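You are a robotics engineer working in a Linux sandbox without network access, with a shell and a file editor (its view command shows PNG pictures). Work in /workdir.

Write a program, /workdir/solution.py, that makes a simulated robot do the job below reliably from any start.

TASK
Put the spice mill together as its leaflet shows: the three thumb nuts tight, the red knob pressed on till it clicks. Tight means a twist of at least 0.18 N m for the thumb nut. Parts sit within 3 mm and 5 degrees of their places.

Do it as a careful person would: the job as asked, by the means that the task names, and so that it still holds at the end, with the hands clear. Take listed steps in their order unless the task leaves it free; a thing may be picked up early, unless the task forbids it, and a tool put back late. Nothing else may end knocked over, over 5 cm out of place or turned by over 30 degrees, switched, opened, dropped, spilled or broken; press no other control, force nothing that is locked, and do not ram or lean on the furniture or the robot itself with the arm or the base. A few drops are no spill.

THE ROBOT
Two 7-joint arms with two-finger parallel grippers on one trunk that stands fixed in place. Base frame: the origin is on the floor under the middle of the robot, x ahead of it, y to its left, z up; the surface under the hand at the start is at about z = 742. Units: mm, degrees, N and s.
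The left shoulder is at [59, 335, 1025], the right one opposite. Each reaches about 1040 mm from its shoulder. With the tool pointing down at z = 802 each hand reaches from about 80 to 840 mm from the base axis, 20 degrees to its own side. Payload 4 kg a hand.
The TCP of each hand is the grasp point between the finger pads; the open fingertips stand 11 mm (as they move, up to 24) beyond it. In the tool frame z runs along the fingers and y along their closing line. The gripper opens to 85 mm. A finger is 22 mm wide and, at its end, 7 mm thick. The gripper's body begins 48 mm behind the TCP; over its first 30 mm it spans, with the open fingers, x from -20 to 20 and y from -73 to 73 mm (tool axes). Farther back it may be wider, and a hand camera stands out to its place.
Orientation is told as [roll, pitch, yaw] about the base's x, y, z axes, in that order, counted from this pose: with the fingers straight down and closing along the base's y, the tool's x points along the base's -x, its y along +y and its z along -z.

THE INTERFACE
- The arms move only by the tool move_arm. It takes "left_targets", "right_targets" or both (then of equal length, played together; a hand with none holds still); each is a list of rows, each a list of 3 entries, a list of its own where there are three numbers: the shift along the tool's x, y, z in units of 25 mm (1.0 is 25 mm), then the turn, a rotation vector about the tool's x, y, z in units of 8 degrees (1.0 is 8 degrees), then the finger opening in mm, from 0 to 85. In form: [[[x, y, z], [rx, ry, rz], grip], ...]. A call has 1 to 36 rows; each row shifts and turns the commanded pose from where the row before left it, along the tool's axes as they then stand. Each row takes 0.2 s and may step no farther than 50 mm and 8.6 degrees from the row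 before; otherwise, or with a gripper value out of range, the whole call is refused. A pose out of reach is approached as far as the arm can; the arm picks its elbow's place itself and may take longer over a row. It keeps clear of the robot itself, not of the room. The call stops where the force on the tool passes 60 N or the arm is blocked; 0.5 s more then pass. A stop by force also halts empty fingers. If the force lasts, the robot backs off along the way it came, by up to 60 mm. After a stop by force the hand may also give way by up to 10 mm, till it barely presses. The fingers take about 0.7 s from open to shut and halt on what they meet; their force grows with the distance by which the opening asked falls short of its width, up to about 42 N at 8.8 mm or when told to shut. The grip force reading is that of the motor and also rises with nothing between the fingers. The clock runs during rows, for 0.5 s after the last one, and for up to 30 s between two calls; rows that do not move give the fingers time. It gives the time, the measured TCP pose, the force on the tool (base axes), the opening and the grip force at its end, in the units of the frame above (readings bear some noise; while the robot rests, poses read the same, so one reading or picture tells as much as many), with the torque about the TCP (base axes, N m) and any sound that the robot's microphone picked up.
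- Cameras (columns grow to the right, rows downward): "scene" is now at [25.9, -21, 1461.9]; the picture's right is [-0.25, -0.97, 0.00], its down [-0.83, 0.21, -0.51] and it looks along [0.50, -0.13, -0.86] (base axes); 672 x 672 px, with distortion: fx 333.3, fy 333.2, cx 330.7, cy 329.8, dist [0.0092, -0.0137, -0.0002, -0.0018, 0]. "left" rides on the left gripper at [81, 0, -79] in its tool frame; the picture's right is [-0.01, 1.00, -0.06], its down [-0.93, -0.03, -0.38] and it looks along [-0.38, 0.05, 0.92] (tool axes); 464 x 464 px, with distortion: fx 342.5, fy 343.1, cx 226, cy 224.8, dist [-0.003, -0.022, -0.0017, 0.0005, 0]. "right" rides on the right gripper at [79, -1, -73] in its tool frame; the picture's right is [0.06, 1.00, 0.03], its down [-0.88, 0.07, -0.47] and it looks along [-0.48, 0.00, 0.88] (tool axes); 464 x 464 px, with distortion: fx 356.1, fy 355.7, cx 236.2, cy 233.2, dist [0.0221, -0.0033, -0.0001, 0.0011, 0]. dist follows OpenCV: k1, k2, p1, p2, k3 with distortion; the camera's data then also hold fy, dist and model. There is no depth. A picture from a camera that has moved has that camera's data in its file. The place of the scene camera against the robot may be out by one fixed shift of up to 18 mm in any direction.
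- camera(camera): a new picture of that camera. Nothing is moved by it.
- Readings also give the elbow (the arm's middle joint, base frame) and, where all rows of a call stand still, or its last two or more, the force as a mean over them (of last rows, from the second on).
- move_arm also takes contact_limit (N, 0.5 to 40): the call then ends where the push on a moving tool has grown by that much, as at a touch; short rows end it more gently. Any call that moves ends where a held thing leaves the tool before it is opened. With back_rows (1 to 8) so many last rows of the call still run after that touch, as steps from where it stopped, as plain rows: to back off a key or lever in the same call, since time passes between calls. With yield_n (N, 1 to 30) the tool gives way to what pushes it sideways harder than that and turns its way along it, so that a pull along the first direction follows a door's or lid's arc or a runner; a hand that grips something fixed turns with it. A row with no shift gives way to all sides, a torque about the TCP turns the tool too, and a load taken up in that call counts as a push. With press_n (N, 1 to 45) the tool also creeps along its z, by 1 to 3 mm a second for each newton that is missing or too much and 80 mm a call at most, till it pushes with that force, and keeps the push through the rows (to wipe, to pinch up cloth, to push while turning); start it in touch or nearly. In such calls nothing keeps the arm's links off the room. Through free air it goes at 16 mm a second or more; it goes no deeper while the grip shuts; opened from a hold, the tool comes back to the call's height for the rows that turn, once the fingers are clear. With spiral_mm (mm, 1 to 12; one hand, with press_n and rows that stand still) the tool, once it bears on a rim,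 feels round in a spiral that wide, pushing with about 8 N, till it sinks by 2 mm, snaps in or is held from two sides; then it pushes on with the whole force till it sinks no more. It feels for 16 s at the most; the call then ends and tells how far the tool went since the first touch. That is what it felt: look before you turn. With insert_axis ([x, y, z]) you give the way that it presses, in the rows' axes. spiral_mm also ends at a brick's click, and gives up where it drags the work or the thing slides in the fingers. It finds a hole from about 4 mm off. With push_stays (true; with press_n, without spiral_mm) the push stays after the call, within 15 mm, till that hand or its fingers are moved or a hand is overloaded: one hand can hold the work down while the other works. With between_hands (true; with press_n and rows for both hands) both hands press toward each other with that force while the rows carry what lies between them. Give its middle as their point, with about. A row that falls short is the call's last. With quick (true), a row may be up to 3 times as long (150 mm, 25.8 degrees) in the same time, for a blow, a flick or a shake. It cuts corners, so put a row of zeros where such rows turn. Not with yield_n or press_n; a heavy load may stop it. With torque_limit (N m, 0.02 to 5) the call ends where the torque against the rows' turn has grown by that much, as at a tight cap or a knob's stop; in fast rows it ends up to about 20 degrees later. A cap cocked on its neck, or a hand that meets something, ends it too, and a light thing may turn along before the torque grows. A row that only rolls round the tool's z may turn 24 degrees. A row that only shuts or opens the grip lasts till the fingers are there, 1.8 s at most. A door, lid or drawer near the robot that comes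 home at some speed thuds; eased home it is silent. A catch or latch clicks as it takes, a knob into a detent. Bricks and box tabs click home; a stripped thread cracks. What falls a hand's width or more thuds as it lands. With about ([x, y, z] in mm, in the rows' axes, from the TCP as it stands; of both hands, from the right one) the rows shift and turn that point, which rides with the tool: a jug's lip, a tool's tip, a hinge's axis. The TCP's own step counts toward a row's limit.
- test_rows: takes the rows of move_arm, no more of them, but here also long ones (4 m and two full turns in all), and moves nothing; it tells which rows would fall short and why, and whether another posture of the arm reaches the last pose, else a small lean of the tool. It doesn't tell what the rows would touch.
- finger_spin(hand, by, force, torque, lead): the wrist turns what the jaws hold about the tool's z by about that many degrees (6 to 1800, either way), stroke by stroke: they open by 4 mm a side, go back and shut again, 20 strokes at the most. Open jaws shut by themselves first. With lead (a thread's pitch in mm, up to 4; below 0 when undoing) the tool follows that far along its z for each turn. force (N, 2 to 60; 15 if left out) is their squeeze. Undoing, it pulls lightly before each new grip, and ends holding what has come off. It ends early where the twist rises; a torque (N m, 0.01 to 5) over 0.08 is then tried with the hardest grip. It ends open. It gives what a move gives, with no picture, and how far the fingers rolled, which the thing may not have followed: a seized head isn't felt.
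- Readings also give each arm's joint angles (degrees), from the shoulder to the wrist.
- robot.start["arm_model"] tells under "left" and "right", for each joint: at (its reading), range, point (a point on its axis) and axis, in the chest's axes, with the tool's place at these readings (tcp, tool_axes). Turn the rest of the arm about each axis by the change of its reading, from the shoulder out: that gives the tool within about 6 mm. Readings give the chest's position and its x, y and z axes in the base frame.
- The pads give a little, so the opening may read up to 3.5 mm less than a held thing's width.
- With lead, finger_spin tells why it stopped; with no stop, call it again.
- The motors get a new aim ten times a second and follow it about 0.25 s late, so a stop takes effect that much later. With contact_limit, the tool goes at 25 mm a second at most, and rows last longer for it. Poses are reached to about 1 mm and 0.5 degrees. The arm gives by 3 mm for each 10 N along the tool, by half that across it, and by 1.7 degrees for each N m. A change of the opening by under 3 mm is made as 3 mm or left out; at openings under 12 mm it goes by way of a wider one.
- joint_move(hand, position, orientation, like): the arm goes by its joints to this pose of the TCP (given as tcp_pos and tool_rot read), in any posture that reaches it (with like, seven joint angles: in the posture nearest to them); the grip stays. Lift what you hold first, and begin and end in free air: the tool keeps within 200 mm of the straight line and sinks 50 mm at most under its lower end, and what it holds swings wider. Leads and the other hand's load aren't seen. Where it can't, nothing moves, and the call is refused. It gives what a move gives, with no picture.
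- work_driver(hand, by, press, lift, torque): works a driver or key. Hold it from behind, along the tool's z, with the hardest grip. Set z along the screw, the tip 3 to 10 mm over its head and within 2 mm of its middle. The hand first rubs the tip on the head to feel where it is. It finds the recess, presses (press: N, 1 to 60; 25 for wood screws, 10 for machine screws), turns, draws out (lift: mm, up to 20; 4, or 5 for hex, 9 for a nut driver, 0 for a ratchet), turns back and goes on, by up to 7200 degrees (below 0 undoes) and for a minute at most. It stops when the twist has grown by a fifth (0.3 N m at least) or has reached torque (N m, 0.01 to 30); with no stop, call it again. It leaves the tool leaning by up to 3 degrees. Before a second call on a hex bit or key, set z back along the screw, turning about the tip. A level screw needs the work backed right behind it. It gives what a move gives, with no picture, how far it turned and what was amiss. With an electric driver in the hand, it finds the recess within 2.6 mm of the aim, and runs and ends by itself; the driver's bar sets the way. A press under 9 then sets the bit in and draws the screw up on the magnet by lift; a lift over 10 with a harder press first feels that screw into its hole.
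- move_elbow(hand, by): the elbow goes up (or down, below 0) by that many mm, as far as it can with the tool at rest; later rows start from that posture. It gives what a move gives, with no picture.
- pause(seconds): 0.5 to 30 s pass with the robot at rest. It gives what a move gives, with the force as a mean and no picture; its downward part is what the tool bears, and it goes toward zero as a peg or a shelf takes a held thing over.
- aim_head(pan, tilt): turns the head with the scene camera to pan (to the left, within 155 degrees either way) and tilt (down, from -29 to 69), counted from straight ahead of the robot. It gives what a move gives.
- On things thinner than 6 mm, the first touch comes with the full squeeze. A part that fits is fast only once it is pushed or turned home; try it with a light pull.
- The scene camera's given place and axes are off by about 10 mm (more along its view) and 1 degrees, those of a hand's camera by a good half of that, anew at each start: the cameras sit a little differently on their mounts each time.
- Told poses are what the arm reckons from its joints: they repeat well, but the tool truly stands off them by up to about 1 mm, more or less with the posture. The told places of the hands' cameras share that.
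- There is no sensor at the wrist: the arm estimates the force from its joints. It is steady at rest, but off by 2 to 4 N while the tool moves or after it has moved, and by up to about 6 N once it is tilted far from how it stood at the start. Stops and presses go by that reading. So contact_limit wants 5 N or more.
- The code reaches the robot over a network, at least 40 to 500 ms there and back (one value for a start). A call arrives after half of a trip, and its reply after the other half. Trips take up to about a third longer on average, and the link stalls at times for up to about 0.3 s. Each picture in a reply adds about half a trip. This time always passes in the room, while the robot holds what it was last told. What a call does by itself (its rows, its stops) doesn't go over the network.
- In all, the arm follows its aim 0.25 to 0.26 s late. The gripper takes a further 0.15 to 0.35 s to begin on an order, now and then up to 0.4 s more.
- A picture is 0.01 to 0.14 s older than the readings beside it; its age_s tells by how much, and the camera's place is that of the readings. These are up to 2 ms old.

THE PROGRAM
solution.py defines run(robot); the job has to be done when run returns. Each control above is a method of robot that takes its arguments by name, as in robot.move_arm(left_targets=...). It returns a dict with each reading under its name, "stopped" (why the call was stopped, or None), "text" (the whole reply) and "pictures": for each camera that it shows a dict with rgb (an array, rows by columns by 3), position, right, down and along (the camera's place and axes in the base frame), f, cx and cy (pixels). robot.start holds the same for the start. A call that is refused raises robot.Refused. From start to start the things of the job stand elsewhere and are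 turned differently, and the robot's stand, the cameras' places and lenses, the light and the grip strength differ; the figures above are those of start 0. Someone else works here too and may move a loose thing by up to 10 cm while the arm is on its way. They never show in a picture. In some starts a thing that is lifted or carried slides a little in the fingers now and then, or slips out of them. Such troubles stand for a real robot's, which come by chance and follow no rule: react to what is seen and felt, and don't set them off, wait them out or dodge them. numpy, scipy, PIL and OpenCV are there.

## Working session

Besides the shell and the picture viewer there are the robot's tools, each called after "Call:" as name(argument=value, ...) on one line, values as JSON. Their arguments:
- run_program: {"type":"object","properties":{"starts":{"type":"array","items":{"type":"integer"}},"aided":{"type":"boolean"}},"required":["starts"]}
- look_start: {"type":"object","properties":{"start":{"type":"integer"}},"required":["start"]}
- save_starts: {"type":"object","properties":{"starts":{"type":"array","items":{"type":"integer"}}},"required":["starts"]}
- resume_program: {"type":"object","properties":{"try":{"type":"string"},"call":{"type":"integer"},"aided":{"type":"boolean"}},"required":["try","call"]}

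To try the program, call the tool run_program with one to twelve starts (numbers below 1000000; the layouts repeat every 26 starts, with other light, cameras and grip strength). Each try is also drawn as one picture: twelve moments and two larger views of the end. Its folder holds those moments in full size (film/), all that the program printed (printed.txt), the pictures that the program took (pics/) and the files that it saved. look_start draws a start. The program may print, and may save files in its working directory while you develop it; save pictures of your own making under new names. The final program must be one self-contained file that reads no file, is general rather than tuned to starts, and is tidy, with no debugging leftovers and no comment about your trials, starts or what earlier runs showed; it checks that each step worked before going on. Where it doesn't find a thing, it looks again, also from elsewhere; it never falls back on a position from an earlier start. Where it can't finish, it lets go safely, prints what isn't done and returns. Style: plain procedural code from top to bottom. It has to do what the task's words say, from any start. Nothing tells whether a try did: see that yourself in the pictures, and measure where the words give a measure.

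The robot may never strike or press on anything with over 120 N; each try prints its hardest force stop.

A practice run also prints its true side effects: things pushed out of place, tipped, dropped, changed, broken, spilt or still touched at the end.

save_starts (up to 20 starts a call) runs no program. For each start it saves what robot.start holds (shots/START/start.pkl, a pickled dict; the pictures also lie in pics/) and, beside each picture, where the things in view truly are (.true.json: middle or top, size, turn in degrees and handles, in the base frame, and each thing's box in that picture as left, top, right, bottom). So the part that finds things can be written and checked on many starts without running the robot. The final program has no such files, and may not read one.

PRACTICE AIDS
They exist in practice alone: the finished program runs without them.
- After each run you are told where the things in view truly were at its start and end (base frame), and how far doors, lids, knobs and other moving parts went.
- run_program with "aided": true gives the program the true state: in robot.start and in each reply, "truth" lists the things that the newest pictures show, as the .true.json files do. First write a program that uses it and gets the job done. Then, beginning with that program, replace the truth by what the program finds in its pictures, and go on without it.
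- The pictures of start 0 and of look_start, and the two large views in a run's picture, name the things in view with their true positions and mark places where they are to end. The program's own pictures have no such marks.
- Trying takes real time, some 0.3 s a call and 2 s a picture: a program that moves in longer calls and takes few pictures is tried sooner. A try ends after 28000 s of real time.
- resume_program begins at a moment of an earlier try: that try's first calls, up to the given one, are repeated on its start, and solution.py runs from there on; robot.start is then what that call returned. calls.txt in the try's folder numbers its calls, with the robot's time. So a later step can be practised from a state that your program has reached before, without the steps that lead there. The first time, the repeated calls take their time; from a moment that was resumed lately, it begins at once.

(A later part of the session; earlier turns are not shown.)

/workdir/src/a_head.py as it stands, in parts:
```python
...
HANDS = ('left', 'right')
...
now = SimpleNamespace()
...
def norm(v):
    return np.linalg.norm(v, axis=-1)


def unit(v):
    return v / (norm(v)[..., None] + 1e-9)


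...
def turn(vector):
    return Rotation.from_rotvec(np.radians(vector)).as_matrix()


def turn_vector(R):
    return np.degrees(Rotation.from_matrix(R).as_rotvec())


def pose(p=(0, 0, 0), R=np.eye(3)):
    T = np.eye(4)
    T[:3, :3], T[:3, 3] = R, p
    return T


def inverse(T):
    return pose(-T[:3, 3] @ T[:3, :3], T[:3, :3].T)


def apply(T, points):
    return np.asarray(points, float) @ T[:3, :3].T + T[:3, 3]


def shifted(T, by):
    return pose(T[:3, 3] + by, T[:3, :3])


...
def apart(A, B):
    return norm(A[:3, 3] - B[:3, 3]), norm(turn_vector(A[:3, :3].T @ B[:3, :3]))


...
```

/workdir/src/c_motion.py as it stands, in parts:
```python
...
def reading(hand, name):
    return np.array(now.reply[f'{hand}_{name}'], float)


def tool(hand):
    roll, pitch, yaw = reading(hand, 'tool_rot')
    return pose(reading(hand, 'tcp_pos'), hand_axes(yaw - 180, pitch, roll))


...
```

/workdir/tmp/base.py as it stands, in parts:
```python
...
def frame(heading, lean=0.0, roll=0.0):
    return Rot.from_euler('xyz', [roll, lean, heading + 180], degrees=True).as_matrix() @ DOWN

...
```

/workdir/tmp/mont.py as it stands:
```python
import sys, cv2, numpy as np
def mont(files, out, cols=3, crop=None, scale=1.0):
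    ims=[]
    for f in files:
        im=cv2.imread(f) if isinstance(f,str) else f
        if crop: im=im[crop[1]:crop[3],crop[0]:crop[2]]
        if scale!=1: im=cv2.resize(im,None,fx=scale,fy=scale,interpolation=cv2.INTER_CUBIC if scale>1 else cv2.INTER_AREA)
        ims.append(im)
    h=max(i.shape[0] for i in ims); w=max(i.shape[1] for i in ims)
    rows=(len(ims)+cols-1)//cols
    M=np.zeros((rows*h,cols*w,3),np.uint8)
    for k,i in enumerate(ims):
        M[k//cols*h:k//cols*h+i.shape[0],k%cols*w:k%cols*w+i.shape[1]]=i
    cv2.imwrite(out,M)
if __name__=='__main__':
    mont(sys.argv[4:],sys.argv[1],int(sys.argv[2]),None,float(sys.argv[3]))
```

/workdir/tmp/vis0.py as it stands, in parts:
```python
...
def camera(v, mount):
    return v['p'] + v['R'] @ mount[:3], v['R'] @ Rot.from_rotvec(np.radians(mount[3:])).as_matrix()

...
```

View /workdir/tmp/m1.png

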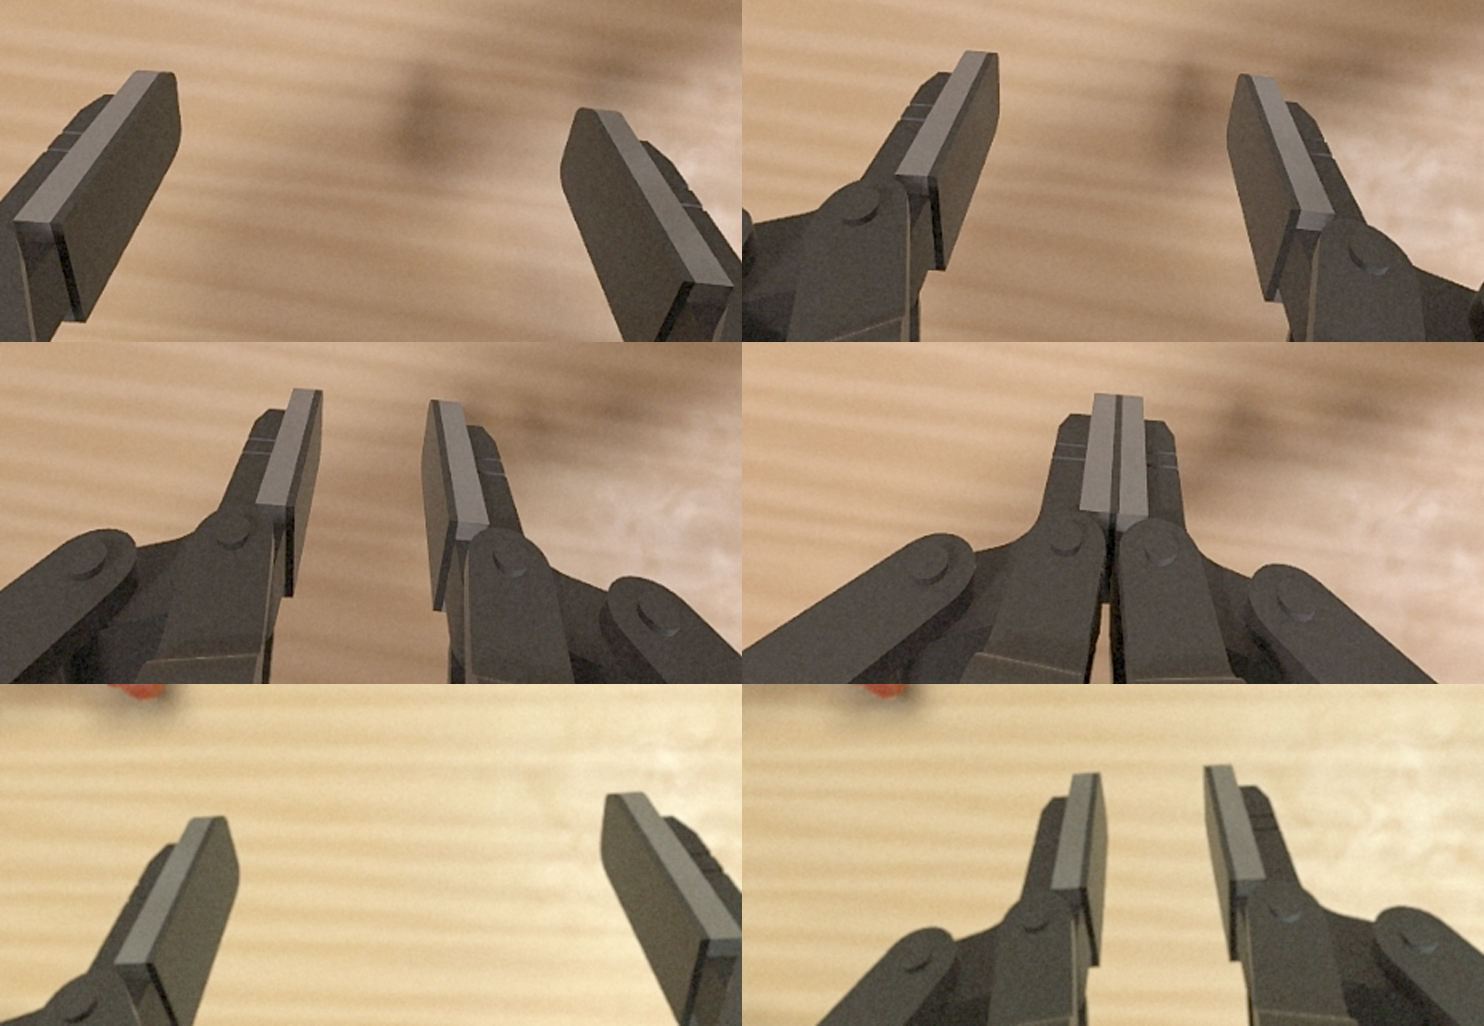

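```bash
cd /workdir && cat > src/b_shapes.py <<'E'


# ---------------------------------------------------------------- shapes
# A shape is a set of solids with points along their edges; a point is a row of place and direction.

def box(x0, x1, y0, y1, z0, z1):
    corners = np.array([[x0, y0, z0], [x1, y1, z1]], float)
    return SimpleNamespace(low=corners.min(0), high=corners.max(0), profile=None, frame=np.eye(4))


def lathed(profile, rims, bore=0.0, frame=np.eye(4)):
    """A round solid from (radius, height) pairs; `rims` lists those that are sharp edges."""
    profile = np.array(profile, float)
    r = profile[:, 0].max()
    return SimpleNamespace(low=np.array([-r, -r, profile[0, 1]]), high=np.array([r, r, profile[-1, 1]]),
                           profile=profile, rims=rims, bore=bore, frame=frame)


def line(a, b, gap=2.0):
    a, b = np.array(a, float), np.array(b, float)
    count = int(np.clip(norm(b - a) / gap, 2, 24))
    return np.hstack([np.linspace(a, b, count + 2)[1:-1], np.tile(unit(b - a), (count, 1))])


def circle(r, z, frame=np.eye(4)):
    t = np.linspace(0, 2 * np.pi, int(np.clip(np.pi * r, 16, 60)), endpoint=False)
    points = apply(frame, np.c_[r * np.cos(t), r * np.sin(t), z + 0 * t])
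    return np.hstack([points, np.c_[-np.sin(t), np.cos(t), 0 * t] @ frame[:3, :3].T])


def rectangle(x0, x1, y0, y1, z):
    corners = [(x0, y0, z), (x1, y0, z), (x1, y1, z), (x0, y1, z)]
    return np.vstack([line(corners[i - 1], corners[i]) for i in range(4)])


def shape(solids, marks=()):
    edges, flanks = list(marks), []
    for s in solids:
        if s.profile is None:
            (x0, y0, z0), (x1, y1, z1) = s.low, s.high
            edges += [rectangle(x0, x1, y0, y1, z) for z in (z0, z1)]
            edges += [line((x, y, z0), (x, y, z1)) for x in (x0, x1) for y in (y0, y1)]
            s.hull = np.array(list(itertools.product(*zip(s.low, s.high))))
            continue
        edges += [circle(*s.profile[i], s.frame) for i in s.rims]
        edges += [circle(s.bore, z, s.frame) for z in (s.low[2], s.high[2]) if s.bore]
        for a, b in zip(s.profile, s.profile[1:]):
            flanks += [[*apply(s.frame, (0, 0, z)), *s.frame[:3, 2], r, dr / dz]
                       for r, z, _, dr, dz, _ in line([*a, 0], [*b, 0]) if dz > 0.3]
        s.hull = np.vstack([circle(r, z, s.frame)[:, :3] for r, z in s.profile])
    hull = np.vstack([s.hull for s in solids])
    middle = (hull.min(0) + hull.max(0)) / 2
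    return SimpleNamespace(solids=solids, edges=np.vstack(edges), flanks=np.reshape(flanks, (-1, 8)),
                           hull=hull, middle=middle, radius=norm(hull - middle).max())


def peg(x, r, z0, z1):
    return lathed([(r, z0), (r, z1)], [1], frame=pose((x, 0, 0)))


# The mill at its usual size. The body's origin is under the spindle and its drawer opens toward -y.
LEDGE, DECK, SPINDLE_TOP, STUD_X, STUD_TOP, PIN_X, PIN_TOP = 7.3, 61.1, 153.5, 67.0, 78.5, 80.3, 21.5
SHAPES = {
    'body': shape([box(-90, 90, -75, 55, 0, LEDGE), box(-82.6, -30.6, -47.5, 47.5, LEDGE, 44),
                   box(30.6, 82.6, -47.5, 47.5, LEDGE, 44), box(-30.6, 30.6, 36, 47.5, LEDGE, 44),
                   box(-84.7, 84.7, -49.7, 49.7, 44, DECK), lathed([(24.9, DECK), (24.9, 67.1)], [0, 1], 21.2),
                   peg(0, 5, DECK, 131.3), box(-3.3, 3.3, -3.3, 3.3, 131.3, 140.7), peg(0, 2.9, 140.7, SPINDLE_TOP),
                   peg(STUD_X, 2.9, DECK, STUD_TOP), peg(-STUD_X, 2.9, DECK, STUD_TOP)]),
    'drawer': shape([box(-28.6, 28.6, -40.7, 40.7, 0, 33.4),
                     lathed([(7.7, 7), (7.7, 15.6)], [1], frame=pose((0, -40.7, 17.5), turn((90, 0, 0))))],
                    [rectangle(-25.6, 25.6, -37.7, 37.7, 33.4)]),
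    'ring': shape([lathed([(19.9, 0), (19.9, 17.8)], [0, 1], 15.9)]),
    'cone': shape([lathed([(13.3, 0), (13.3, 5), (9, 18.6), (9, 29.8)], [0, 3], 5.4)]),
    'sleeve': shape([lathed([(7.9, 0), (7.9, 39.4)], [0, 1], 5.65)]),
    'hopper': shape([lathed([(29.3, 0), (29.3, 54.8)], [0, 1], 26.2),
                     box(28, 77.7, -10.8, 10.8, 0, 4.7), box(-77.7, -28, -10.8, 10.8, 0, 4.7)],
                    [circle(3.7, 4.7, pose((x, 0, 0))) for x in (-STUD_X, STUD_X)]),
    'cover': shape([lathed([(25, 0), (25, 5), (29.5, 5), (29.5, 8), (14, 9), (14, 18.4)], [2, 3, 4, 5], 8.4)]),
    'crank': shape([box(-10.8, 10.8, -10.8, 10.8, 0, 9.4), box(10.8, 89.5, -6.6, 6.6, 0, 7.3),
                    peg(PIN_X, 2.8, 7.3, PIN_TOP)], [rectangle(-4.07, 4.07, -4.07, 4.07, 9.4)]),
    'nut': shape([lathed([(8, 0), (8, 4.3), (12.8, 4.3), (12.8, 13.7)], [2, 3], 3.15)]),
    'knob': shape([lathed([(9.4, 0), (8.6, 9.1), (12, 17.4), (12.9, 25.3), (10.4, 29.6), (8.8, 32.5)], [0])],
                  [circle(3.6, 0)]),
}


def fingertip(opening):
    """How far the fingertips stand beyond the TCP."""
    return np.sqrt(56.8 ** 2 - (opening / 2 - 5.4) ** 2) - 32.04


def finger_solids(opening):
    y, z = opening / 2, fingertip(opening)
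    return [solid for s in (1, -1) for solid in (
        box(-11, 11, s * y, s * (y + 7.5), z - 38, z),
        box(-8, 8, s * y, s * (y + 15), z - 45, z - 6),
        box(-19.5, 19.5, s * (y + 0.5), s * (y + 14), z - 62, z - 38),
        box(-14, 14, s * (y + 0.5), s * (y + 32), z - 62, z - 43))]


def finger_shape(opening):
    """The edges of the pads that a hand camera sees against the table."""
    y, z = opening / 2, fingertip(opening)
    edges = [edge for s in (1, -1) for edge in (
        line((-11, s * y, z - 36), (-11, s * y, z - 6), 3), line((-6, s * y, z), (6, s * y, z)),
        line((9.3, s * y, z - 1.2), (9.3, s * (y + 7), z - 1.2), 1))]
    return SimpleNamespace(solids=[], edges=np.vstack(edges), flanks=np.zeros((0, 8)))


def outline(form, eye):
    """The edge points of a shape together with those where its round flanks turn away from the eye."""
    centre, axis, r, slope = np.split(form.flanks, [3, 6, 7], axis=1)
    height = ((eye - centre) * axis).sum(1, keepdims=True)
    toward = eye - centre - height * axis
    cos = (r + slope * height) / (norm(toward)[:, None] + 1e-9)
    points = [form.edges]
    for side in (1, -1):
        out = cos * unit(toward) + side * np.sqrt(np.maximum(0, 1 - cos ** 2)) * np.cross(axis, unit(toward))
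        points.append(np.hstack([centre + r * out, axis + slope * out])[abs(cos[:, 0]) < 0.9])
    return np.vstack(points)


def hidden(points, eye, solids, skin):
    """Which points lie behind the solids, these being taken as thinner by `skin`."""
    behind = np.zeros(len(points), bool)
    for s in solids:
        start, ray = (points - s.frame[:3, 3]) @ s.frame[:3, :3], (eye - points) @ s.frame[:3, :3] + 1e-9
        a, b = (s.low + skin - start) / ray, (s.high - skin - start) / ray
        enter, leave = np.maximum(np.minimum(a, b).max(1), 0), np.minimum(np.maximum(a, b).min(1), 1)
        hit = enter < leave
        if s.profile is not None and hit.any():
            start, ray, enter, leave = start[hit], ray[hit], enter[hit], leave[hit]
            shares = np.r_[0.01, 0.03, np.linspace(0.07, 0.99, 14)]
            inside = start[:, None] + ray[:, None] * (enter[:, None] + np.outer(leave - enter, shares))[..., None]
            r = np.hypot(inside[..., 0], inside[..., 1])
            wall = np.interp(inside[..., 2], s.profile[:, 1], s.profile[:, 0])
            hit[hit] = ((r < wall - skin) & (r >= (s.bore and s.bore + skin))).any(1)
        behind |= hit
    return behind
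E
cat > src/d_vision.py <<'E'


# ---------------------------------------------------------------- pictures

COLOUR_MIX = np.array([[1 / 3, 1 / 3, 1 / 3], [0.9, -0.9, 0], [0.45, 0.45, -0.9]], np.float32)


def sized(T, scale=None):
    """The pose with this mill's size folded in, to be applied to a shape."""
    return T @ np.diag([scale or now.scale] * 3 + [1.0])


def moved_by(T, change):
    return T @ pose(change[:3], turn(change[3:]))


def camera_pose(picture):
    axes = Rotation.from_matrix(np.c_[picture['right'], picture['down'], picture['along']]).as_matrix()
    return pose(picture['position'], axes)


def make_view(hand, picture, at, opening):
    """A picture prepared for matching; `field` holds each pixel's edge direction as a doubled angle."""
    rgb = cv2.GaussianBlur(picture['rgb'].astype(np.float32), (0, 0), 0.8)
    mixed = rgb @ COLOUR_MIX.T
    gx, gy = (cv2.Sobel(mixed, cv2.CV_32F, *order, scale=1 / 8) for order in ((1, 0), (0, 1)))
    power = (gx ** 2 + gy ** 2).sum(2)
    grain = float(np.sqrt(np.median(power))) + 0.3
    field = np.dstack([(gx ** 2 - gy ** 2).sum(2), 2 * (gx * gy).sum(2)]) / (power + (2 * grain) ** 2)[..., None]
    return SimpleNamespace(hand=hand, tool=at, opening=opening, rgb=rgb, mixed=mixed, field=field, grain=grain,
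                           fingers=finger_solids(opening), distortion=picture.get('dist', [0] * 5),
                           focal=np.array([picture['f'], picture.get('fy', picture['f'])]),
                           centre=np.array([picture['cx'], picture['cy']]))


def snap(hand):
    picture = now.robot.camera(camera=hand)['pictures'][hand]
    return make_view(hand, picture, tool(hand), float(reading(hand, 'opening')))


def eye_pose(view):
    return view.tool @ now.mount[view.hand]


def project(view, points):
    """Pixels of points given in the camera's frame."""
    depth = np.maximum(points[..., 2], 1)
    x, y = np.clip(points[..., 0] / depth, -1.2, 1.2), np.clip(points[..., 1] / depth, -1.2, 1.2)
    k1, k2, p1, p2, k3 = view.distortion
    r2 = x * x + y * y
    gain = 1 + r2 * (k1 + r2 * (k2 + r2 * k3)) + 2 * (p1 * y + p2 * x)
    return np.stack([x * gain + p2 * r2, y * gain + p1 * r2], -1) * view.focal + view.centre


def sample(image, pixels, method=cv2.INTER_LINEAR):
    return cv2.remap(image, pixels.astype(np.float32), None, method, borderMode=cv2.BORDER_REPLICATE)


def in_frame(view, pixels):
    return ((pixels > 4) & (pixels < np.array(view.rgb.shape[1::-1]) - 5)).all(-1)


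def in_sight(view, points, others):
    """Which points (base frame) are hidden neither by the fingers nor by the other things."""
    eye = eye_pose(view)[:3, 3]
    clear = ~hidden(apply(inverse(view.tool), points), now.mount[view.hand][:3, 3], view.fingers, -0.6)
    for other in others:
        form, back = SHAPES[other.kind], np.linalg.inv(sized(other.pose))
        start, end = apply(back, points), apply(back, eye)
        if (norm(np.cross(unit(start - end), form.middle - end)) < form.radius).any():
            clear &= ~hidden(start, end, form.solids, 0.0)
    return clear


def sighting(view, form, placing, others=None):
    """The edge points that show when `placing` puts the shape into the camera's frame, with pixels and normals."""
    eye = np.linalg.inv(placing)[:3, 3]
    edges = outline(form, eye)
    edges = edges[~hidden(edges[:, :3], eye, form.solids, 0.25)]
    whole = len(edges)
    edges = edges[in_frame(view, project(view, apply(placing, edges[:, :3])))]
    if others is not None:
        edges = edges[in_sight(view, apply(eye_pose(view) @ placing, edges[:, :3]), others)]
    pixels = project(view, apply(placing, edges[:, :3]))
    along = unit(project(view, apply(placing, edges[:, :3] + 0.3 * edges[:, 3:])) - pixels)
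    return SimpleNamespace(view=view, placing=placing, points=edges[:, :3], pixels=pixels, along=along,
                           normals=along[:, ::-1] * [-1, 1], whole=whole)


def sight(view, kind, T, others):
    return sighting(view, SHAPES[kind], inverse(eye_pose(view)) @ sized(T), others)


def find_edges(seen, reach):
    """For each point, how far along its normal the picture's edge lies, and how clear it is (0 to 1)."""
    steps = np.arange(-reach - 1, reach + 1.01, 0.5)
    across = seen.pixels[:, None] + steps[:, None] * seen.normals[:, None]
    profile = sum(sample(seen.view.mixed, across + side * seen.along[:, None], cv2.INTER_CUBIC) / 3
                  for side in (-1.5, 0, 1.5))
    slope, steps = norm(profile[:, 2:] - profile[:, :-2]), steps[2:-2]
    peaks = (slope[:, 1:-1] >= slope[:, :-2]) & (slope[:, 1:-1] > slope[:, 2:])
    rows, best = np.arange(len(slope)), (peaks * np.sqrt(slope[:, 1:-1]) * np.exp(-(steps / reach) ** 2)).argmax(1)
    before, top, after = (slope[rows, best + i] for i in range(3))
    fine = np.clip(0.25 * (before - after) / np.minimum(before - 2 * top + after, -1e-6), -0.5, 0.5)
    return steps[best] + fine, peaks[rows, best] * top ** 2 / (top ** 2 + (2 * seen.view.grain) ** 2)


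def agreement(seen, pixels):
    """How well the picture's edges at these pixels run the way the shape's edges do (-1 to 1)."""
    nx, ny = seen.normals.T
    field = sample(seen.view.field, pixels)
    return field[..., 0] * (nx * nx - ny * ny) + field[..., 1] * (2 * nx * ny)


def slide(sightings, shifts):
    """The best of the shifts (base frame) for what is sighted, and its score."""
    scores, count = np.zeros(len(shifts)), 20
    for seen in sightings:
        if len(seen.points):
            points = apply(seen.placing, seen.points) + (shifts @ eye_pose(seen.view)[:3, :3])[:, None]
            scores += agreement(seen, project(seen.view, points.astype(np.float32))).sum(1)
            count += len(seen.points)
    return scores.max() / count, shifts[scores.argmax()]


def grid(reach, step, height=0):
    flat, tall = (np.arange(-(r // step), r // step + 1) * step for r in (reach, height))
    return np.array(list(itertools.product(flat, flat, tall)), float)


def match(sightings):
    """The share of the sighted edge points that the pictures bear out."""
    total, count = 0.0, 10
    for seen in sightings:
        if len(seen.points):
            offsets, _ = find_edges(seen, 3)
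            total += (agreement(seen, seen.pixels[None])[0] * np.exp(-(offsets / 1.5) ** 2)).sum()
            count += len(offsets)
    return total / count


def fit(subjects, placings, spread, reaches):
    """Least-squares fit of shapes to the pictures' edges, searching for these ever closer.

    Each subject is (view, shape, things that may hide it). `placings(x)` puts each into its camera's frame,
    and `spread` tells how far from zero each of the unknowns x is expected to be.
    """
    x, stiffness = np.zeros(len(spread)), 1 / np.square(spread)
    for reach in reaches:
        normal, pull = np.diag(stiffness), -stiffness * x
        nudged = np.array([placings(x + 0.01 * step) for step in np.eye(len(x))])
        for i, ((view, form, others), placing) in enumerate(zip(subjects, placings(x))):
            seen = sighting(view, form, placing, others)
            if len(seen.points) < 6:
                continue
            offsets, clarity = find_edges(seen, reach)
            weights = clarity / (1 + (offsets / (0.35 * reach)) ** 2) ** 2
            points = seen.points @ nudged[:, i, :3, :3].transpose(0, 2, 1) + nudged[:, i, None, :3, 3]
            slopes = ((project(view, points) - seen.pixels) * seen.normals).sum(2) / 0.01
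            normal += (slopes * weights) @ slopes.T
            pull += slopes @ (weights * offsets)
        x = x + np.linalg.solve(normal, pull)
    return x
E
cat > tmp/lib.py <<'E'
import os
os.environ['OMP_NUM_THREADS']='1'; os.environ['OPENBLAS_NUM_THREADS']='1'
import glob, pickle, sys, time
sys.path.insert(0,'/workdir/tmp')
from mont import mont
for _f in sorted(glob.glob('/workdir/src/*.py')):
    exec(compile(open(_f).read(), _f, 'exec'))
np.set_printoptions(precision=2, suppress=True, linewidth=200)
CEN={'body':(0,-10,77),'drawer':(0,-8,17),'ring':(0,0,9),'cone':(0,0,15),'sleeve':(0,0,20),'hopper':(0,0,27.5),'cover':(0,0,9.5),'crank':(39.5,0,11),'nut':(0,0,7),'knob':(0,0,16.7)}
def load(run):
    d=pickle.load(open(run+'/data.pkl','rb'))
    now.mount={}; V=[]
    for e in d['views']:
        v=make_view(e['hand'],e['pic'],e['tool'],e['opening']); v.tag=e['tag']; v.told=camera_pose(e['pic']); V.append(v)
        now.mount[v.hand]=inverse(v.tool)@v.told
    bt=[t for t in d['truth'] if t['name'].endswith('body')][0]
    s=sum(bt['size'])/(180+130+154)
    T=[]
    for t in d['truth']:
        k=t['name'].split()[-1]
        if k in CEN:
            R=turn((0,0,t['yaw']))
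            T.append(SimpleNamespace(kind=k,pose=pose(np.array(t['centre'])-s*R@CEN[k],R),centre=np.array(t['centre'])))
    return V,T,s,bt['foot_top_z'][0]
def draw(view,seens,N=None,gamma=.7):
    im=(255*(view.rgb[:,:,::-1]/255.).clip(0,1)**gamma).astype(np.uint8)
    P=np.vstack([s.pixels for s in seens])
    if N is None: M=np.array([[1.,0,0],[0,1,0]]); N=232
    else:
        lo,hi=P.min(0),P.max(0); c=(lo+hi)/2; r=(hi-lo).max()*.55+5
        M=np.array([[N/r,0,N-c[0]*N/r],[0,N/r,N-c[1]*N/r]])
    im=cv2.warpAffine(im,M,(2*N,2*N),flags=cv2.INTER_CUBIC)
    for s,col in zip(seens,[(255,255,0),(0,255,0),(255,0,255),(0,0,255)]*9):
        for q in s.pixels@M[:,:2].T+M[:,2]: cv2.circle(im,(int(round(q[0])),int(round(q[1]))),1,col,-1)
    return im
RUNS=sorted(glob.glob('/workdir/runs/011_*'))
OLD=sorted(glob.glob('/workdir/runs/009_*')+glob.glob('/workdir/runs/010_*'))
E
cat > tmp/t1.py <<'E'
from lib import *
ims=[]
for run in RUNS:
    V,T,s,z=load(run); now.scale=s
    for h in HANDS:
        M=[inverse(v.tool)@v.told for v in V if v.hand==h]
        sp=np.array([apart(M[0],m) for m in M]).max(0)
        F=[v for v in V if v.hand==h and v.tag=='survey'][-1:]+[v for v in V if v.hand==h and v.tag=='fingers'][:2]
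        t=time.time()
        sc,sh=slide([sighting(v,finger_shape(v.opening),inverse(now.mount[h])) for v in F],grid(8,1,8))
        m0=now.mount[h]; m=shifted(m0,-sh@F[0].tool[:3,:3])
        x=fit([(v,finger_shape(v.opening),None) for v in F],lambda x:[inverse(moved_by(m,x))]*len(F),[5,5,5,.3,.3,.3],(5,4,3,2,2))
        now.mount[h]=moved_by(m,x)
        S=[sighting(v,finger_shape(v.opening),inverse(now.mount[h])) for v in F]
        print(run[-7:],h,sp,'%.2f'%sc,sh,x,'%.2f'%match(S),'%.2fs'%(time.time()-t))
        if len(ims)<6: ims+=[draw(S[i].view,[S[i]],330)[130:530] for i in (0,2)]
mont(ims,'/workdir/tmp/m1.png',2)
E
cd tmp && python t1.py
```

```text
start10 left [1.25 0.2 ] 0.83 [-2.  2.  8.] [-0.29  0.51  0.6   0.24  0.23  0.16] 0.85 0.05s
start10 right [0.83 0.23] 0.83 [-2. -1. -6.] [-0.56  0.08  0.3   0.14  0.02 -0.13] 0.88 0.05s
start11 left [0.44 0.26] 0.77 [-1.  2. -3.] [-0.22 -0.17  0.43  0.03 -0.09 -0.03] 0.84 0.03s
start11 right [0.94 0.18] 0.78 [-3. -1.  5.] [-0.4   0.28 -0.17  0.24 -0.06 -0.09] 0.88 0.04s
start12 left [0.85 0.18] 0.38 [-3. -3.  8.] [-0.04 -0.24 -0.41 -0.05 -0.13 -0.08] 0.39 0.04s
start12 right [0.64 0.22] 0.51 [-4. -3.  8.] [-0.23  0.85  2.94  0.32 -0.11 -0.13] 0.86 0.04s
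start26 left [1.02 0.17] 0.76 [-3. -1.  8.] [0.31 0.63 1.37 0.18 0.04 0.11] 0.84 0.04s
start26 right [1.08 0.16] 0.83 [4. 3. 7.] [-0.5   0.38 -0.51  0.26  0.26  0.38] 0.88 0.04s
start29 left [0.59 0.23] 0.47 [-7.  2.  8.] [-0.62  0.44  2.23  0.03  0.03 -0.15] 0.52 0.04s
start29 right [1.   0.32] 0.79 [-6. -5. -2.] [ 0.43 -0.21  0.35  0.17  0.18  0.43] 0.85 0.03s
_start6 left [0.91 0.21] 0.63 [ 0.  1. -1.] [ 0.39 -0.33 -1.1   0.09 -0.26 -0.29] 0.71 0.03s
_start6 right [0.71 0.17] 0.75 [-4.  1.  0.] [ 0.14  0.   -0.04  0.22  0.18  0.18] 0.83 0.03s
```

View /workdir/tmp/m1.png

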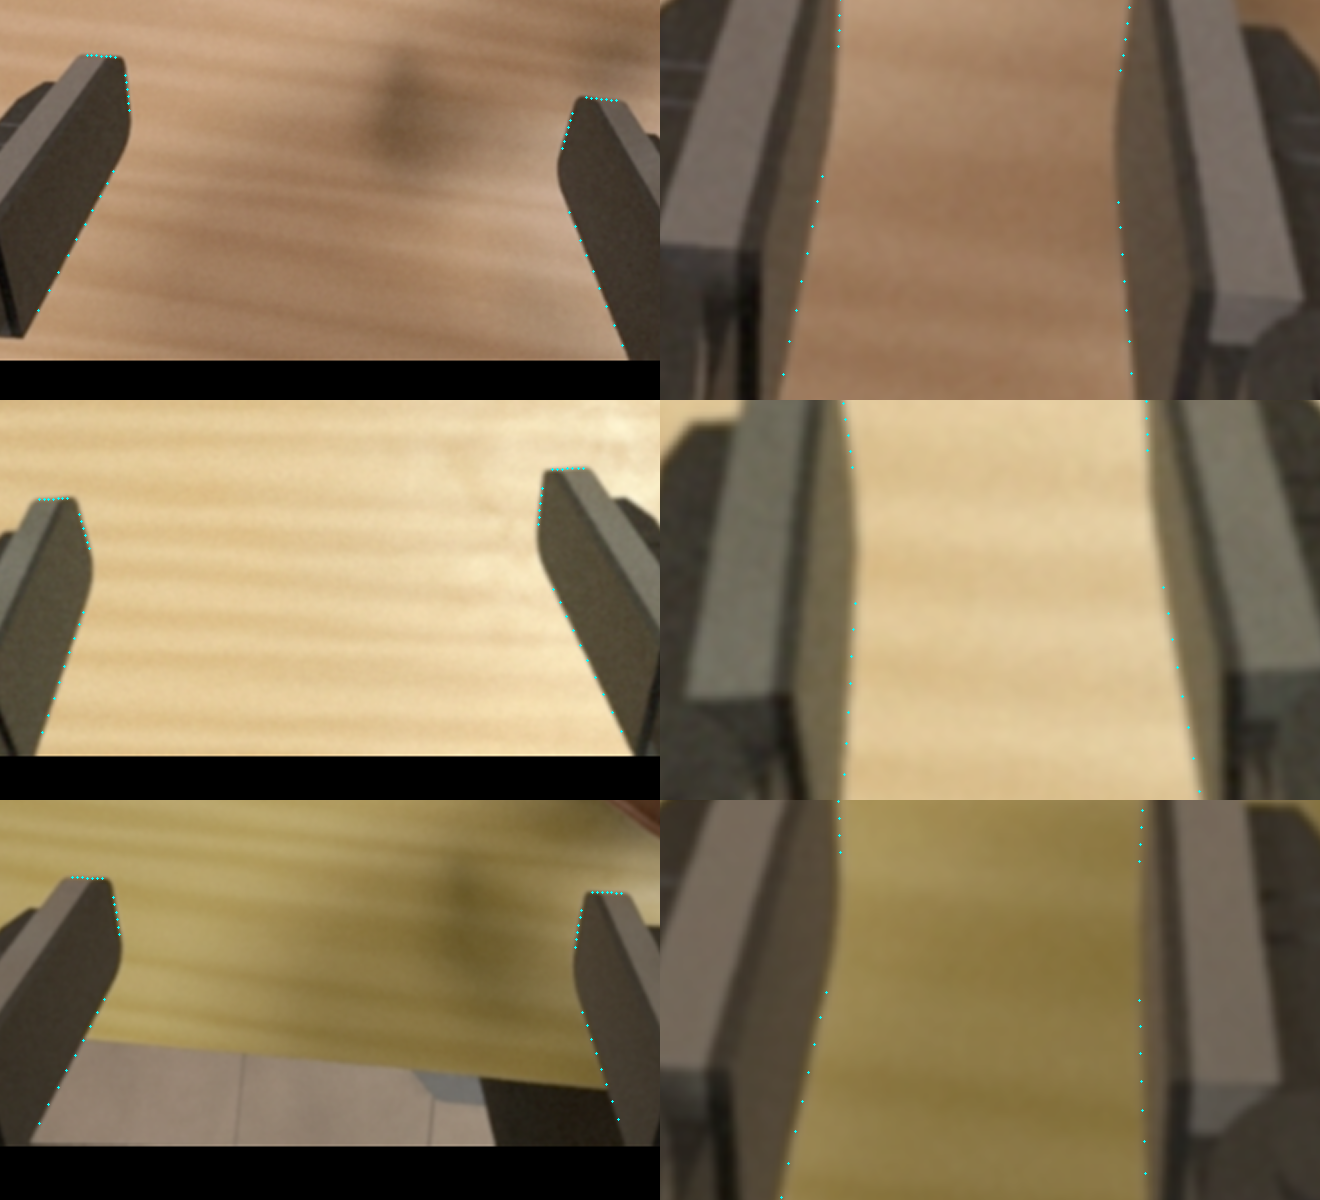

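```bash
cd /workdir/tmp && cat > t2.py <<'E'
from lib import *
V,T,s,z=load(RUNS[0])
for h in HANDS:
    M=[(v,inverse(v.tool)@v.told) for v in V if v.hand==h]
    m0=M[8][1]
    for v,m in M:
        t=v.told@inverse(m0)
        print(h,v.tag,t[:3,3]-v.tool[:3,3],turn_vector(t[:3,:3]@v.tool[:3,:3].T))
d=pickle.load(open(RUNS[0]+'/data.pkl','rb'))
print({k:v for k,v in d['views'][0]['pic'].items() if k!='rgb'})
E
python t2.py
```

```text
left survey [-0.09  0.26  0.31] [ 0.05 -0.03  0.06]
left survey [0.46 0.05 0.43] [ 0.1  -0.02  0.02]
left survey [0.08 0.03 0.22] [-0.03 -0.03  0.05]
left survey [ 0.21  0.34 -0.  ] [ 0.02 -0.    0.01]
left survey [ 0.54 -0.32  0.08] [ 0.04 -0.02 -0.01]
left survey [ 0.11 -0.54 -0.  ] [ 0.06 -0.    0.03]
left fingers [-0.  0.  0.] [ 0.  0. -0.]
left fingers [ 0.1 -0.1  0. ] [ 0.  0. -0.]
left fingers [-0.  0.  0.] [ 0.  0. -0.]
left body [-0.32 -0.17 -0.69] [ 0.12 -0.01  0.03]
left body [ 0.19 -0.01  0.39] [ 0.02 -0.13 -0.03]
left body [0.31 0.29 0.16] [ 0.08 -0.1  -0.07]
left body [0.26 0.25 0.27] [ 0.09 -0.   -0.04]
right survey [-0.15  0.25  0.01] [-0.05 -0.07 -0.01]
right survey [-0.05 -0.07  0.41] [ 0.04 -0.08  0.04]
right survey [-0.02  0.29 -0.1 ] [0.06 0.01 0.02]
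right survey [0.1  0.67 0.55] [ 0.02 -0.11  0.12]
right survey [0.47 0.11 0.36] [ 0.04 -0.02  0.03]
right survey [-0.06  0.02 -0.62] [-0.06 -0.    0.07]
right fingers [0.01 0.01 0.1 ] [ 0.01 -0.01 -0.  ]
right fingers [-0.    0.01  0.  ] [0.01 0.   0.  ]
right fingers [0. 0. 0.] [-0.  0.  0.]
right body [0.1  0.06 0.8 ] [ 0.07 -0.09  0.13]
right body [0.1  0.27 0.66] [ 0.03 -0.04 -0.08]
right body [-0.33 -0.19 -0.58] [ 0.02 -0.04 -0.  ]
right body [-0.26  0.17 -0.13] [ 0.05 -0.1   0.03]
{'position': array([ 450. ,  380.7, 1071.9]), 'right': array([ 0.09, -1.  , -0.02]), 'down': array([-1.  , -0.09, -0.  ]), 'along': array([ 0.  ,  0.02, -1.  ]), 'f': 300.6, 'cx': 228.6, 'cy': 231.2, 'fy': 301.3, 'dist': array([ 0.07, -0.02,  0.  ,  0.  ,  0.  ]), 'model': 'radial', 'age_s': 0.033}
```

```bash
cd /workdir && python - <<'E'
import re
s=open('src/d_vision.py').read()
s=s.replace("def make_view(hand, picture, at, opening):","def make_view(hand, picture, opening):")
s=s.replace("""    return SimpleNamespace(hand=hand, tool=at, opening=opening, rgb=rgb, mixed=mixed, field=field, grain=grain,
                           fingers=finger_solids(opening), distortion=picture.get('dist', [0] * 5),""","""    return SimpleNamespace(hand=hand, tool=camera_pose(picture) @ inverse(now.told_mount[hand]), opening=opening,
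                           rgb=rgb, mixed=mixed, field=field, grain=grain,
                           fingers=finger_solids(opening), distortion=picture.get('dist', [0] * 5),""")
s=s.replace("make_view(hand, picture, tool(hand), float","make_view(hand, picture, float")
open('src/d_vision.py','w').write(s)
s=open('tmp/lib.py').read()
s=s.replace("""    for e in d['views']:
        v=make_view(e['hand'],e['pic'],e['tool'],e['opening']); v.tag=e['tag']; v.told=camera_pose(e['pic']); V.append(v)
        now.mount[v.hand]=inverse(v.tool)@v.told
""","""    for e in d['views']:
        if e['hand'] not in now.mount or e['tag']=='fingers': now.mount[e['hand']]=inverse(e['tool'])@camera_pose(e['pic'])
    now.told_mount=dict(now.mount)
    for e in d['views']:
        v=make_view(e['hand'],e['pic'],e['opening']); v.tag=e['tag']; V.append(v)
""")
open('tmp/lib.py','w').write(s)
E
cd tmp && cat > t1.py <<'E'
from lib import *
ims=[]
for run in RUNS:
    V,T,s,z=load(run); now.scale=s
    FV=[]
    for h in HANDS:
        F=[v for v in V if v.hand==h and v.tag=='survey']+[v for v in V if v.hand==h and v.tag=='fingers'][:2]
        sc,sh=slide([sighting(v,finger_shape(v.opening),inverse(now.mount[h])) for v in F[-3:]],grid(13,1.3,18))
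        m0=now.mount[h]; m=shifted(m0,-sh@F[-1].tool[:3,:3])
        x=fit([(v,finger_shape(v.opening),None) for v in F],lambda x:[inverse(moved_by(m,x))]*len(F),[5,5,5,.1,.1,.1],(5,4,3,2,2))
        now.mount[h]=moved_by(m,x); FV+=F[-4:]
    mf=dict(now.mount)
    B=[v for v in V if v.tag=='body']
    b=[t for t in T if t.kind=='body'][0]; b.pose[2,3]=z
    def state(x):
        return {h:moved_by(mf[h],x[6*i:6*i+6]) for i,h in enumerate(HANDS)}, moved_by(b.pose,[*x[12:15],0,0,x[15]]), s+x[16]/100
    for use in (0,1):
        def placings(x):
            m,P,sc=state(x)
            return [inverse(shifted(v.tool,x[17+3*i:20+3*i])@m[v.hand])@sized(P,sc) for i,v in enumerate(B)]+[inverse(m[v.hand]) for v in FV]*use
        now.mount=dict(mf); t=time.time()
        x=fit([(v,SHAPES['body'],[]) for v in B]+[(v,finger_shape(v.opening),None) for v in FV]*use,placings,[5,5,5,1,1,1]*2+[9,9,9,9,9]+[.3]*24,(8,6,4,3,2,2))
        now.mount,P,now.scale=state(x)
        print(run[-7:],use,'body',x[12:17],'slack %.2f'%x[17:].std(),'match %.2f'%match([sighting(v,SHAPES['body'],p,[]) for v,p in zip(B,placings(x))]),'%.1fs'%(time.time()-t),end=' ')
        for i,h in enumerate(HANDS):
            print(h[0],apply(now.mount[h]@inverse(mf[h]),(0,0,12))-[0,0,12],x[6*i+3:6*i+6],end=' ')
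        print()
E
python t1.py
```

```text
start10 0 body [-0.17 -0.69 -2.53 -0.08  0.44] slack 0.21 match 0.53 0.3s l [ 0.39 -0.17  0.49] [ 0.73  0.38 -0.03] r [0.38 0.13 0.93] [-0.12  0.3  -0.23] 
start10 1 body [-0.1  -0.57 -2.09 -0.13  0.52] slack 0.22 match 0.53 0.3s l [ 0.22 -0.02 -0.02] [ 0.8   0.34 -0.02] r [ 0.   -0.04  0.1 ] [ 0.02  0.31 -0.15] 
start11 0 body [ 0.2  -0.43 -0.06 -0.14 -0.22] slack 0.15 match 0.57 0.3s l [-0.02 -0.06 -0.22] [-0.65 -0.4   0.13] r [0.06 0.02 0.89] [ 0.35 -0.01  0.13] 
start11 1 body [ 0.22 -0.4   0.   -0.11 -0.17] slack 0.19 match 0.57 0.3s l [-0.14  0.07  0.03] [-0.6  -0.42  0.13] r [0.04 0.04 0.22] [ 0.38 -0.    0.08] 
start12 0 body [ 0.25 -0.54  0.43 -0.15  0.25] slack 0.22 match 0.60 0.3s l [ 0.4   0.09 -1.23] [-0.35 -0.4   0.38] r [ 0.24  0.07 -0.83] [ 0.66 -0.16  0.39] 
start12 1 body [ 0.23 -0.47  0.31  0.12 -0.09] slack 0.24 match 0.60 0.3s l [-0.02  0.09  0.  ] [-0.28 -0.33  0.15] r [0.15 0.07 0.06] [ 0.61 -0.1   0.12] 
start26 0 body [ 0.64 -0.21  1.48 -0.42 -0.76] slack 0.28 match 0.58 0.3s l [-0.15  0.25  1.06] [ 0.18 -0.05  0.04] r [-0.39  0.16  0.15] [0.51 0.49 0.  ] 
start26 1 body [ 0.59 -0.13  0.95 -0.38 -0.42] slack 0.30 match 0.58 0.3s l [-0.02  0.04  0.25] [ 0.22 -0.01  0.02] r [ 0.13 -0.05 -0.06] [ 0.45  0.53 -0.04] 
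start29 0 body [-0.77 -0.25 -0.06 -0.32 -0.48] slack 0.15 match 0.57 0.3s l [-0.25 -0.01  1.12] [ 0.03 -0.29 -0.07] r [-0.54 -0.08  1.18] [-0.35  0.24  0.1 ] 
start29 1 body [-0.76 -0.21 -0.42 -0.38  0.01] slack 0.16 match 0.57 0.3s l [-0.02  0.05  0.11] [ 0.07 -0.31  0.02] r [-0.12  0.04  0.17] [-0.32  0.2   0.12] 
_start6 0 body [ 0.47 -0.2   0.41 -0.33 -0.12] slack 0.24 match 0.56 0.3s l [-0.32  0.12  1.34] [-0.15 -0.54  0.35] r [-0.04  0.51  0.07] [0.42 0.18 0.04] 
_start6 1 body [ 0.39 -0.16  0.08 -0.21  0.21] slack 0.29 match 0.56 0.3s l [-0.14  0.1   0.22] [-0.14 -0.5   0.21] r [ 0.2  -0.   -0.11] [ 0.4   0.3  -0.04] 
```

```bash
cd /workdir && cat > src/e_search.py <<'E'


# ---------------------------------------------------------------- the table from above

CELL, MAP_CORNER = 2.0, np.array([200.0, -700.0])
MAP = np.dstack(np.meshgrid(np.arange(420) * CELL, np.arange(700) * CELL)) + MAP_CORNER


def cells(points):
    return (np.asarray(points)[..., :2] - MAP_CORNER) / CELL


def disc(radius):
    size = 2 * int(round(radius / CELL)) + 1
    return cv2.getStructuringElement(cv2.MORPH_ELLIPSE, (size, size))


def fill_hull(image, pixels, value):
    cv2.fillConvexPoly(image, cv2.convexHull(np.round(pixels * 16).astype(np.int32)), value, shift=4)
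    return image


def tints(view):
    """The map as this view sees it: its log colours relative to the bare table's, and which cells it shows."""
    back = inverse(eye_pose(view))
    pixels = project(view, apply(back, np.dstack([MAP, np.full(MAP.shape[:2], now.table)])))
    fingers = np.zeros(view.rgb.shape[:2], np.uint8)
    for solid in view.fingers:
        fill_hull(fingers, project(view, apply(back @ view.tool, solid.hull)), 1)
    shown = in_frame(view, pixels) & (sample(cv2.dilate(fingers, np.ones((11, 11))), pixels) == 0)
    colour = np.log(sample(view.rgb, pixels) + 8)
    middle = shown & (abs(MAP[..., 0] - 600) < 250) & (abs(MAP[..., 1] + 50) < 500)
    if middle.sum() < 500:
        return colour, shown & False
    usual = colour[middle]
    low, high = np.percentile(usual.sum(1), [45, 85])
    colour -= np.median(usual[(usual.sum(1) >= low) & (usual.sum(1) <= high)], axis=0)
    return colour, shown
E
cd tmp && cat >> lib.py <<'E'
def calibrated(run):
    V,T,s,z=load(run); now.scale=s; now.table=z
    FV=[]
    for h in HANDS:
        F=[v for v in V if v.hand==h and v.tag=='survey']+[v for v in V if v.hand==h and v.tag=='fingers'][:2]
        sc,sh=slide([sighting(v,finger_shape(v.opening),inverse(now.mount[h])) for v in (F[-3:] if len(F)>5 else F[-1:])],grid(13,1.3,18))
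        m0=now.mount[h]; m=shifted(m0,-sh@F[-1].tool[:3,:3])
        x=fit([(v,finger_shape(v.opening),None) for v in F],lambda x:[inverse(moved_by(m,x))]*len(F),[5,5,5,.1,.1,.1],(5,4,3,2,2))
        now.mount[h]=moved_by(m,x); FV+=F[-4:]
    mf=dict(now.mount); now.mf=mf
    B=[v for v in V if v.tag=='body']
    b=[t for t in T if t.kind=='body'][0]; b.pose[2,3]=z
    def state(x):
        return {h:moved_by(mf[h],x[6*i:6*i+6]) for i,h in enumerate(HANDS)}, moved_by(b.pose,[*x[12:15],0,0,x[15]]), s+x[16]/100
    def placings(x):
        m,P,sc=state(x)
        return [inverse(shifted(v.tool,x[17+3*i:20+3*i])@m[v.hand])@sized(P,sc) for i,v in enumerate(B)]+[inverse(m[v.hand]) for v in FV]
    x=fit([(v,SHAPES['body'],[]) for v in B]+[(v,finger_shape(v.opening),None) for v in FV],placings,[5,5,5,1,1,1]*2+[9,9,9,9,9]+[.3]*24,(8,6,4,3,2,2))
    now.mount,b.pose,now.scale=state(x); now.table=b.pose[2,3]
    return V,T
E
cat > t3.py <<'E'
from lib import *
ims=[]
for run in RUNS[:3]+OLD[:1]:
    V,T=calibrated(run)
    S=[v for v in V if v.tag=='survey']
    t=time.time()
    C=[tints(v) for v in S]
    print(time.time()-t)
    best=np.full(MAP.shape[:2],9.,np.float32); col=np.zeros(MAP.shape[:2]+(3,),np.float32)
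    for c,sh in C:
        l=c.mean(2); ch=norm(c-l[...,None])
        odd=np.hypot(ch/.12,np.minimum(l,0)/.6); odd[~sh]=9
        col[odd<best]=c[odd<best]; best=np.minimum(best,odd)
    l=col.mean(2,keepdims=True)
    f=lambda a:np.ascontiguousarray(np.clip(a,0,255).astype(np.uint8).transpose(1,0,2)[::-1,::-1,::-1][50:-50])
    ims+=[f(128+(col-l)*350+l*40),f(np.dstack([best*100]*3))]
mont(ims,'m1.png',2)
E
python t3.py
```

```text
Traceback (most recent call last):
  File "/workdir/tmp/t3.py", line 7, in <module>
    C=[tints(v) for v in S]
       ~~~~~^^^
  File "/workdir/src/e_search.py", line 29, in tints
    fill_hull(fingers, project(view, apply(back @ view.tool, solid.hull)), 1)
                                                             ^^^^^^^^^^
AttributeError: 'types.SimpleNamespace' object has no attribute 'hull'
```

View /workdir/tmp/m1.png

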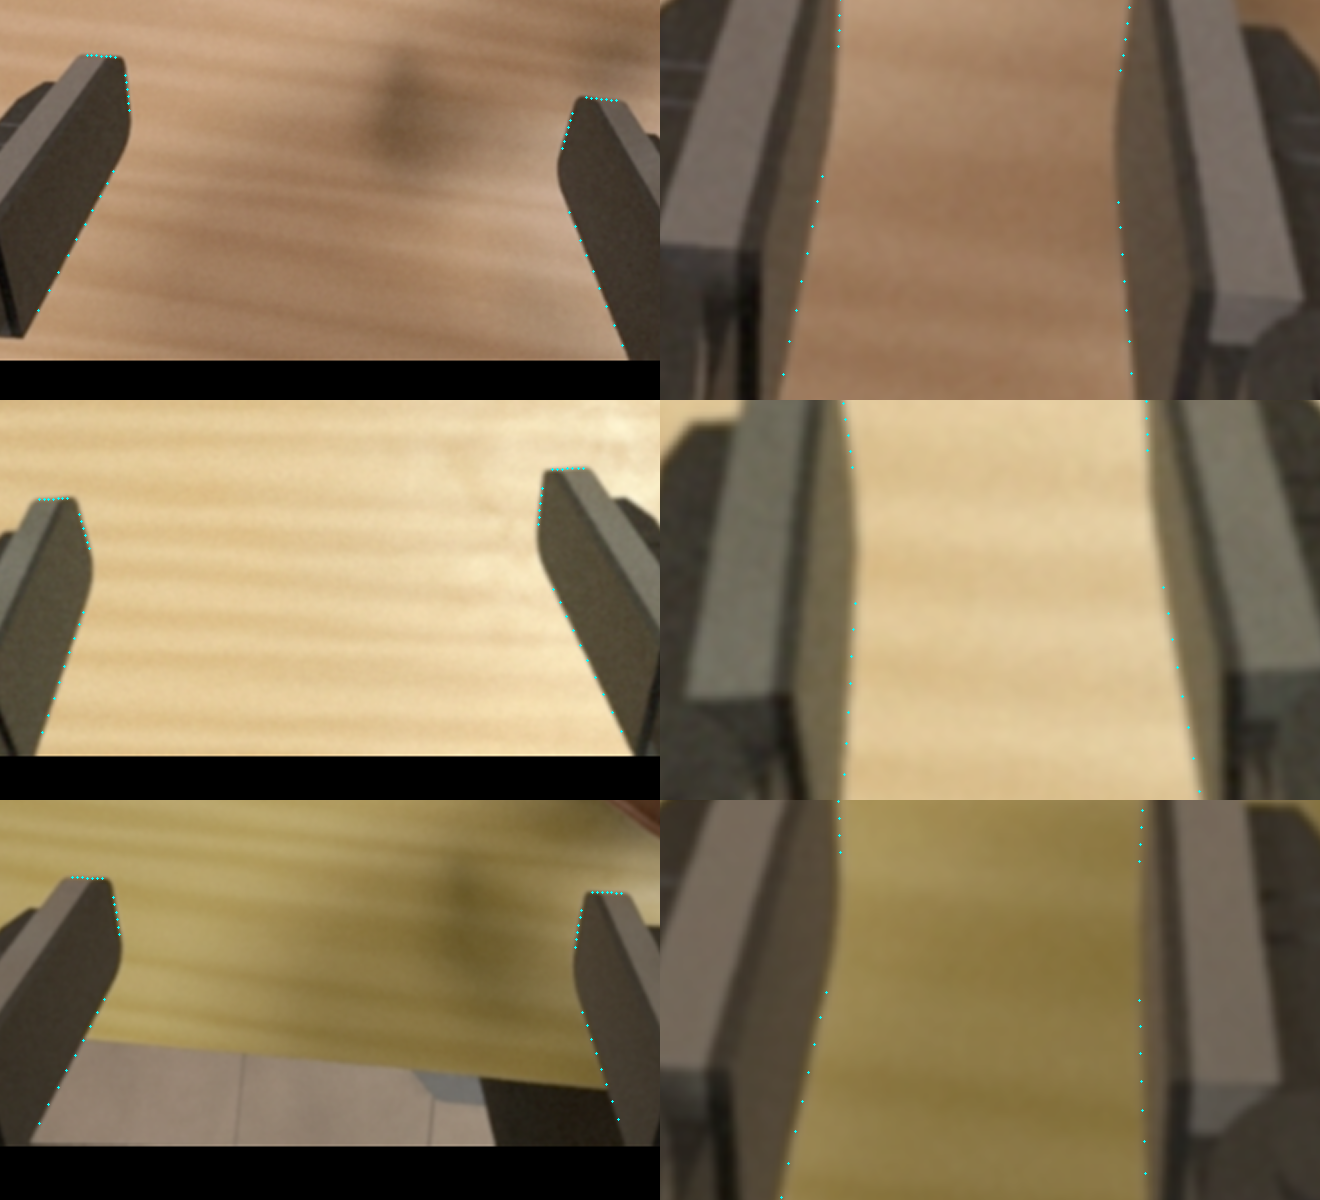

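```bash
cd /workdir && python - <<'E'
s=open('src/b_shapes.py').read()
s=s.replace("""    corners = np.array([[x0, y0, z0], [x1, y1, z1]], float)
    return SimpleNamespace(low=corners.min(0), high=corners.max(0), profile=None, frame=np.eye(4))
""","""    hull = np.array(list(itertools.product((x0, x1), (y0, y1), (z0, z1))), float)
    return SimpleNamespace(low=hull.min(0), high=hull.max(0), hull=hull, frame=np.eye(4), profile=None)
""")
s=s.replace("""                           profile=profile, rims=rims, bore=bore, frame=frame)""","""                           hull=np.vstack([circle(*ring, frame)[:, :3] for ring in profile]),
                           frame=frame, profile=profile, rims=rims, bore=bore)""")
s=s.replace("            s.hull = np.array(list(itertools.product(*zip(s.low, s.high))))\n","")
s=s.replace("        s.hull = np.vstack([circle(r, z, s.frame)[:, :3] for r, z in s.profile])\n","")
open('src/b_shapes.py','w').write(s)
E
cd tmp && rm m1.png && python t3.py
```

```text
0.2837858200073242
0.24442648887634277
0.24955320358276367
0.16934800148010254
```

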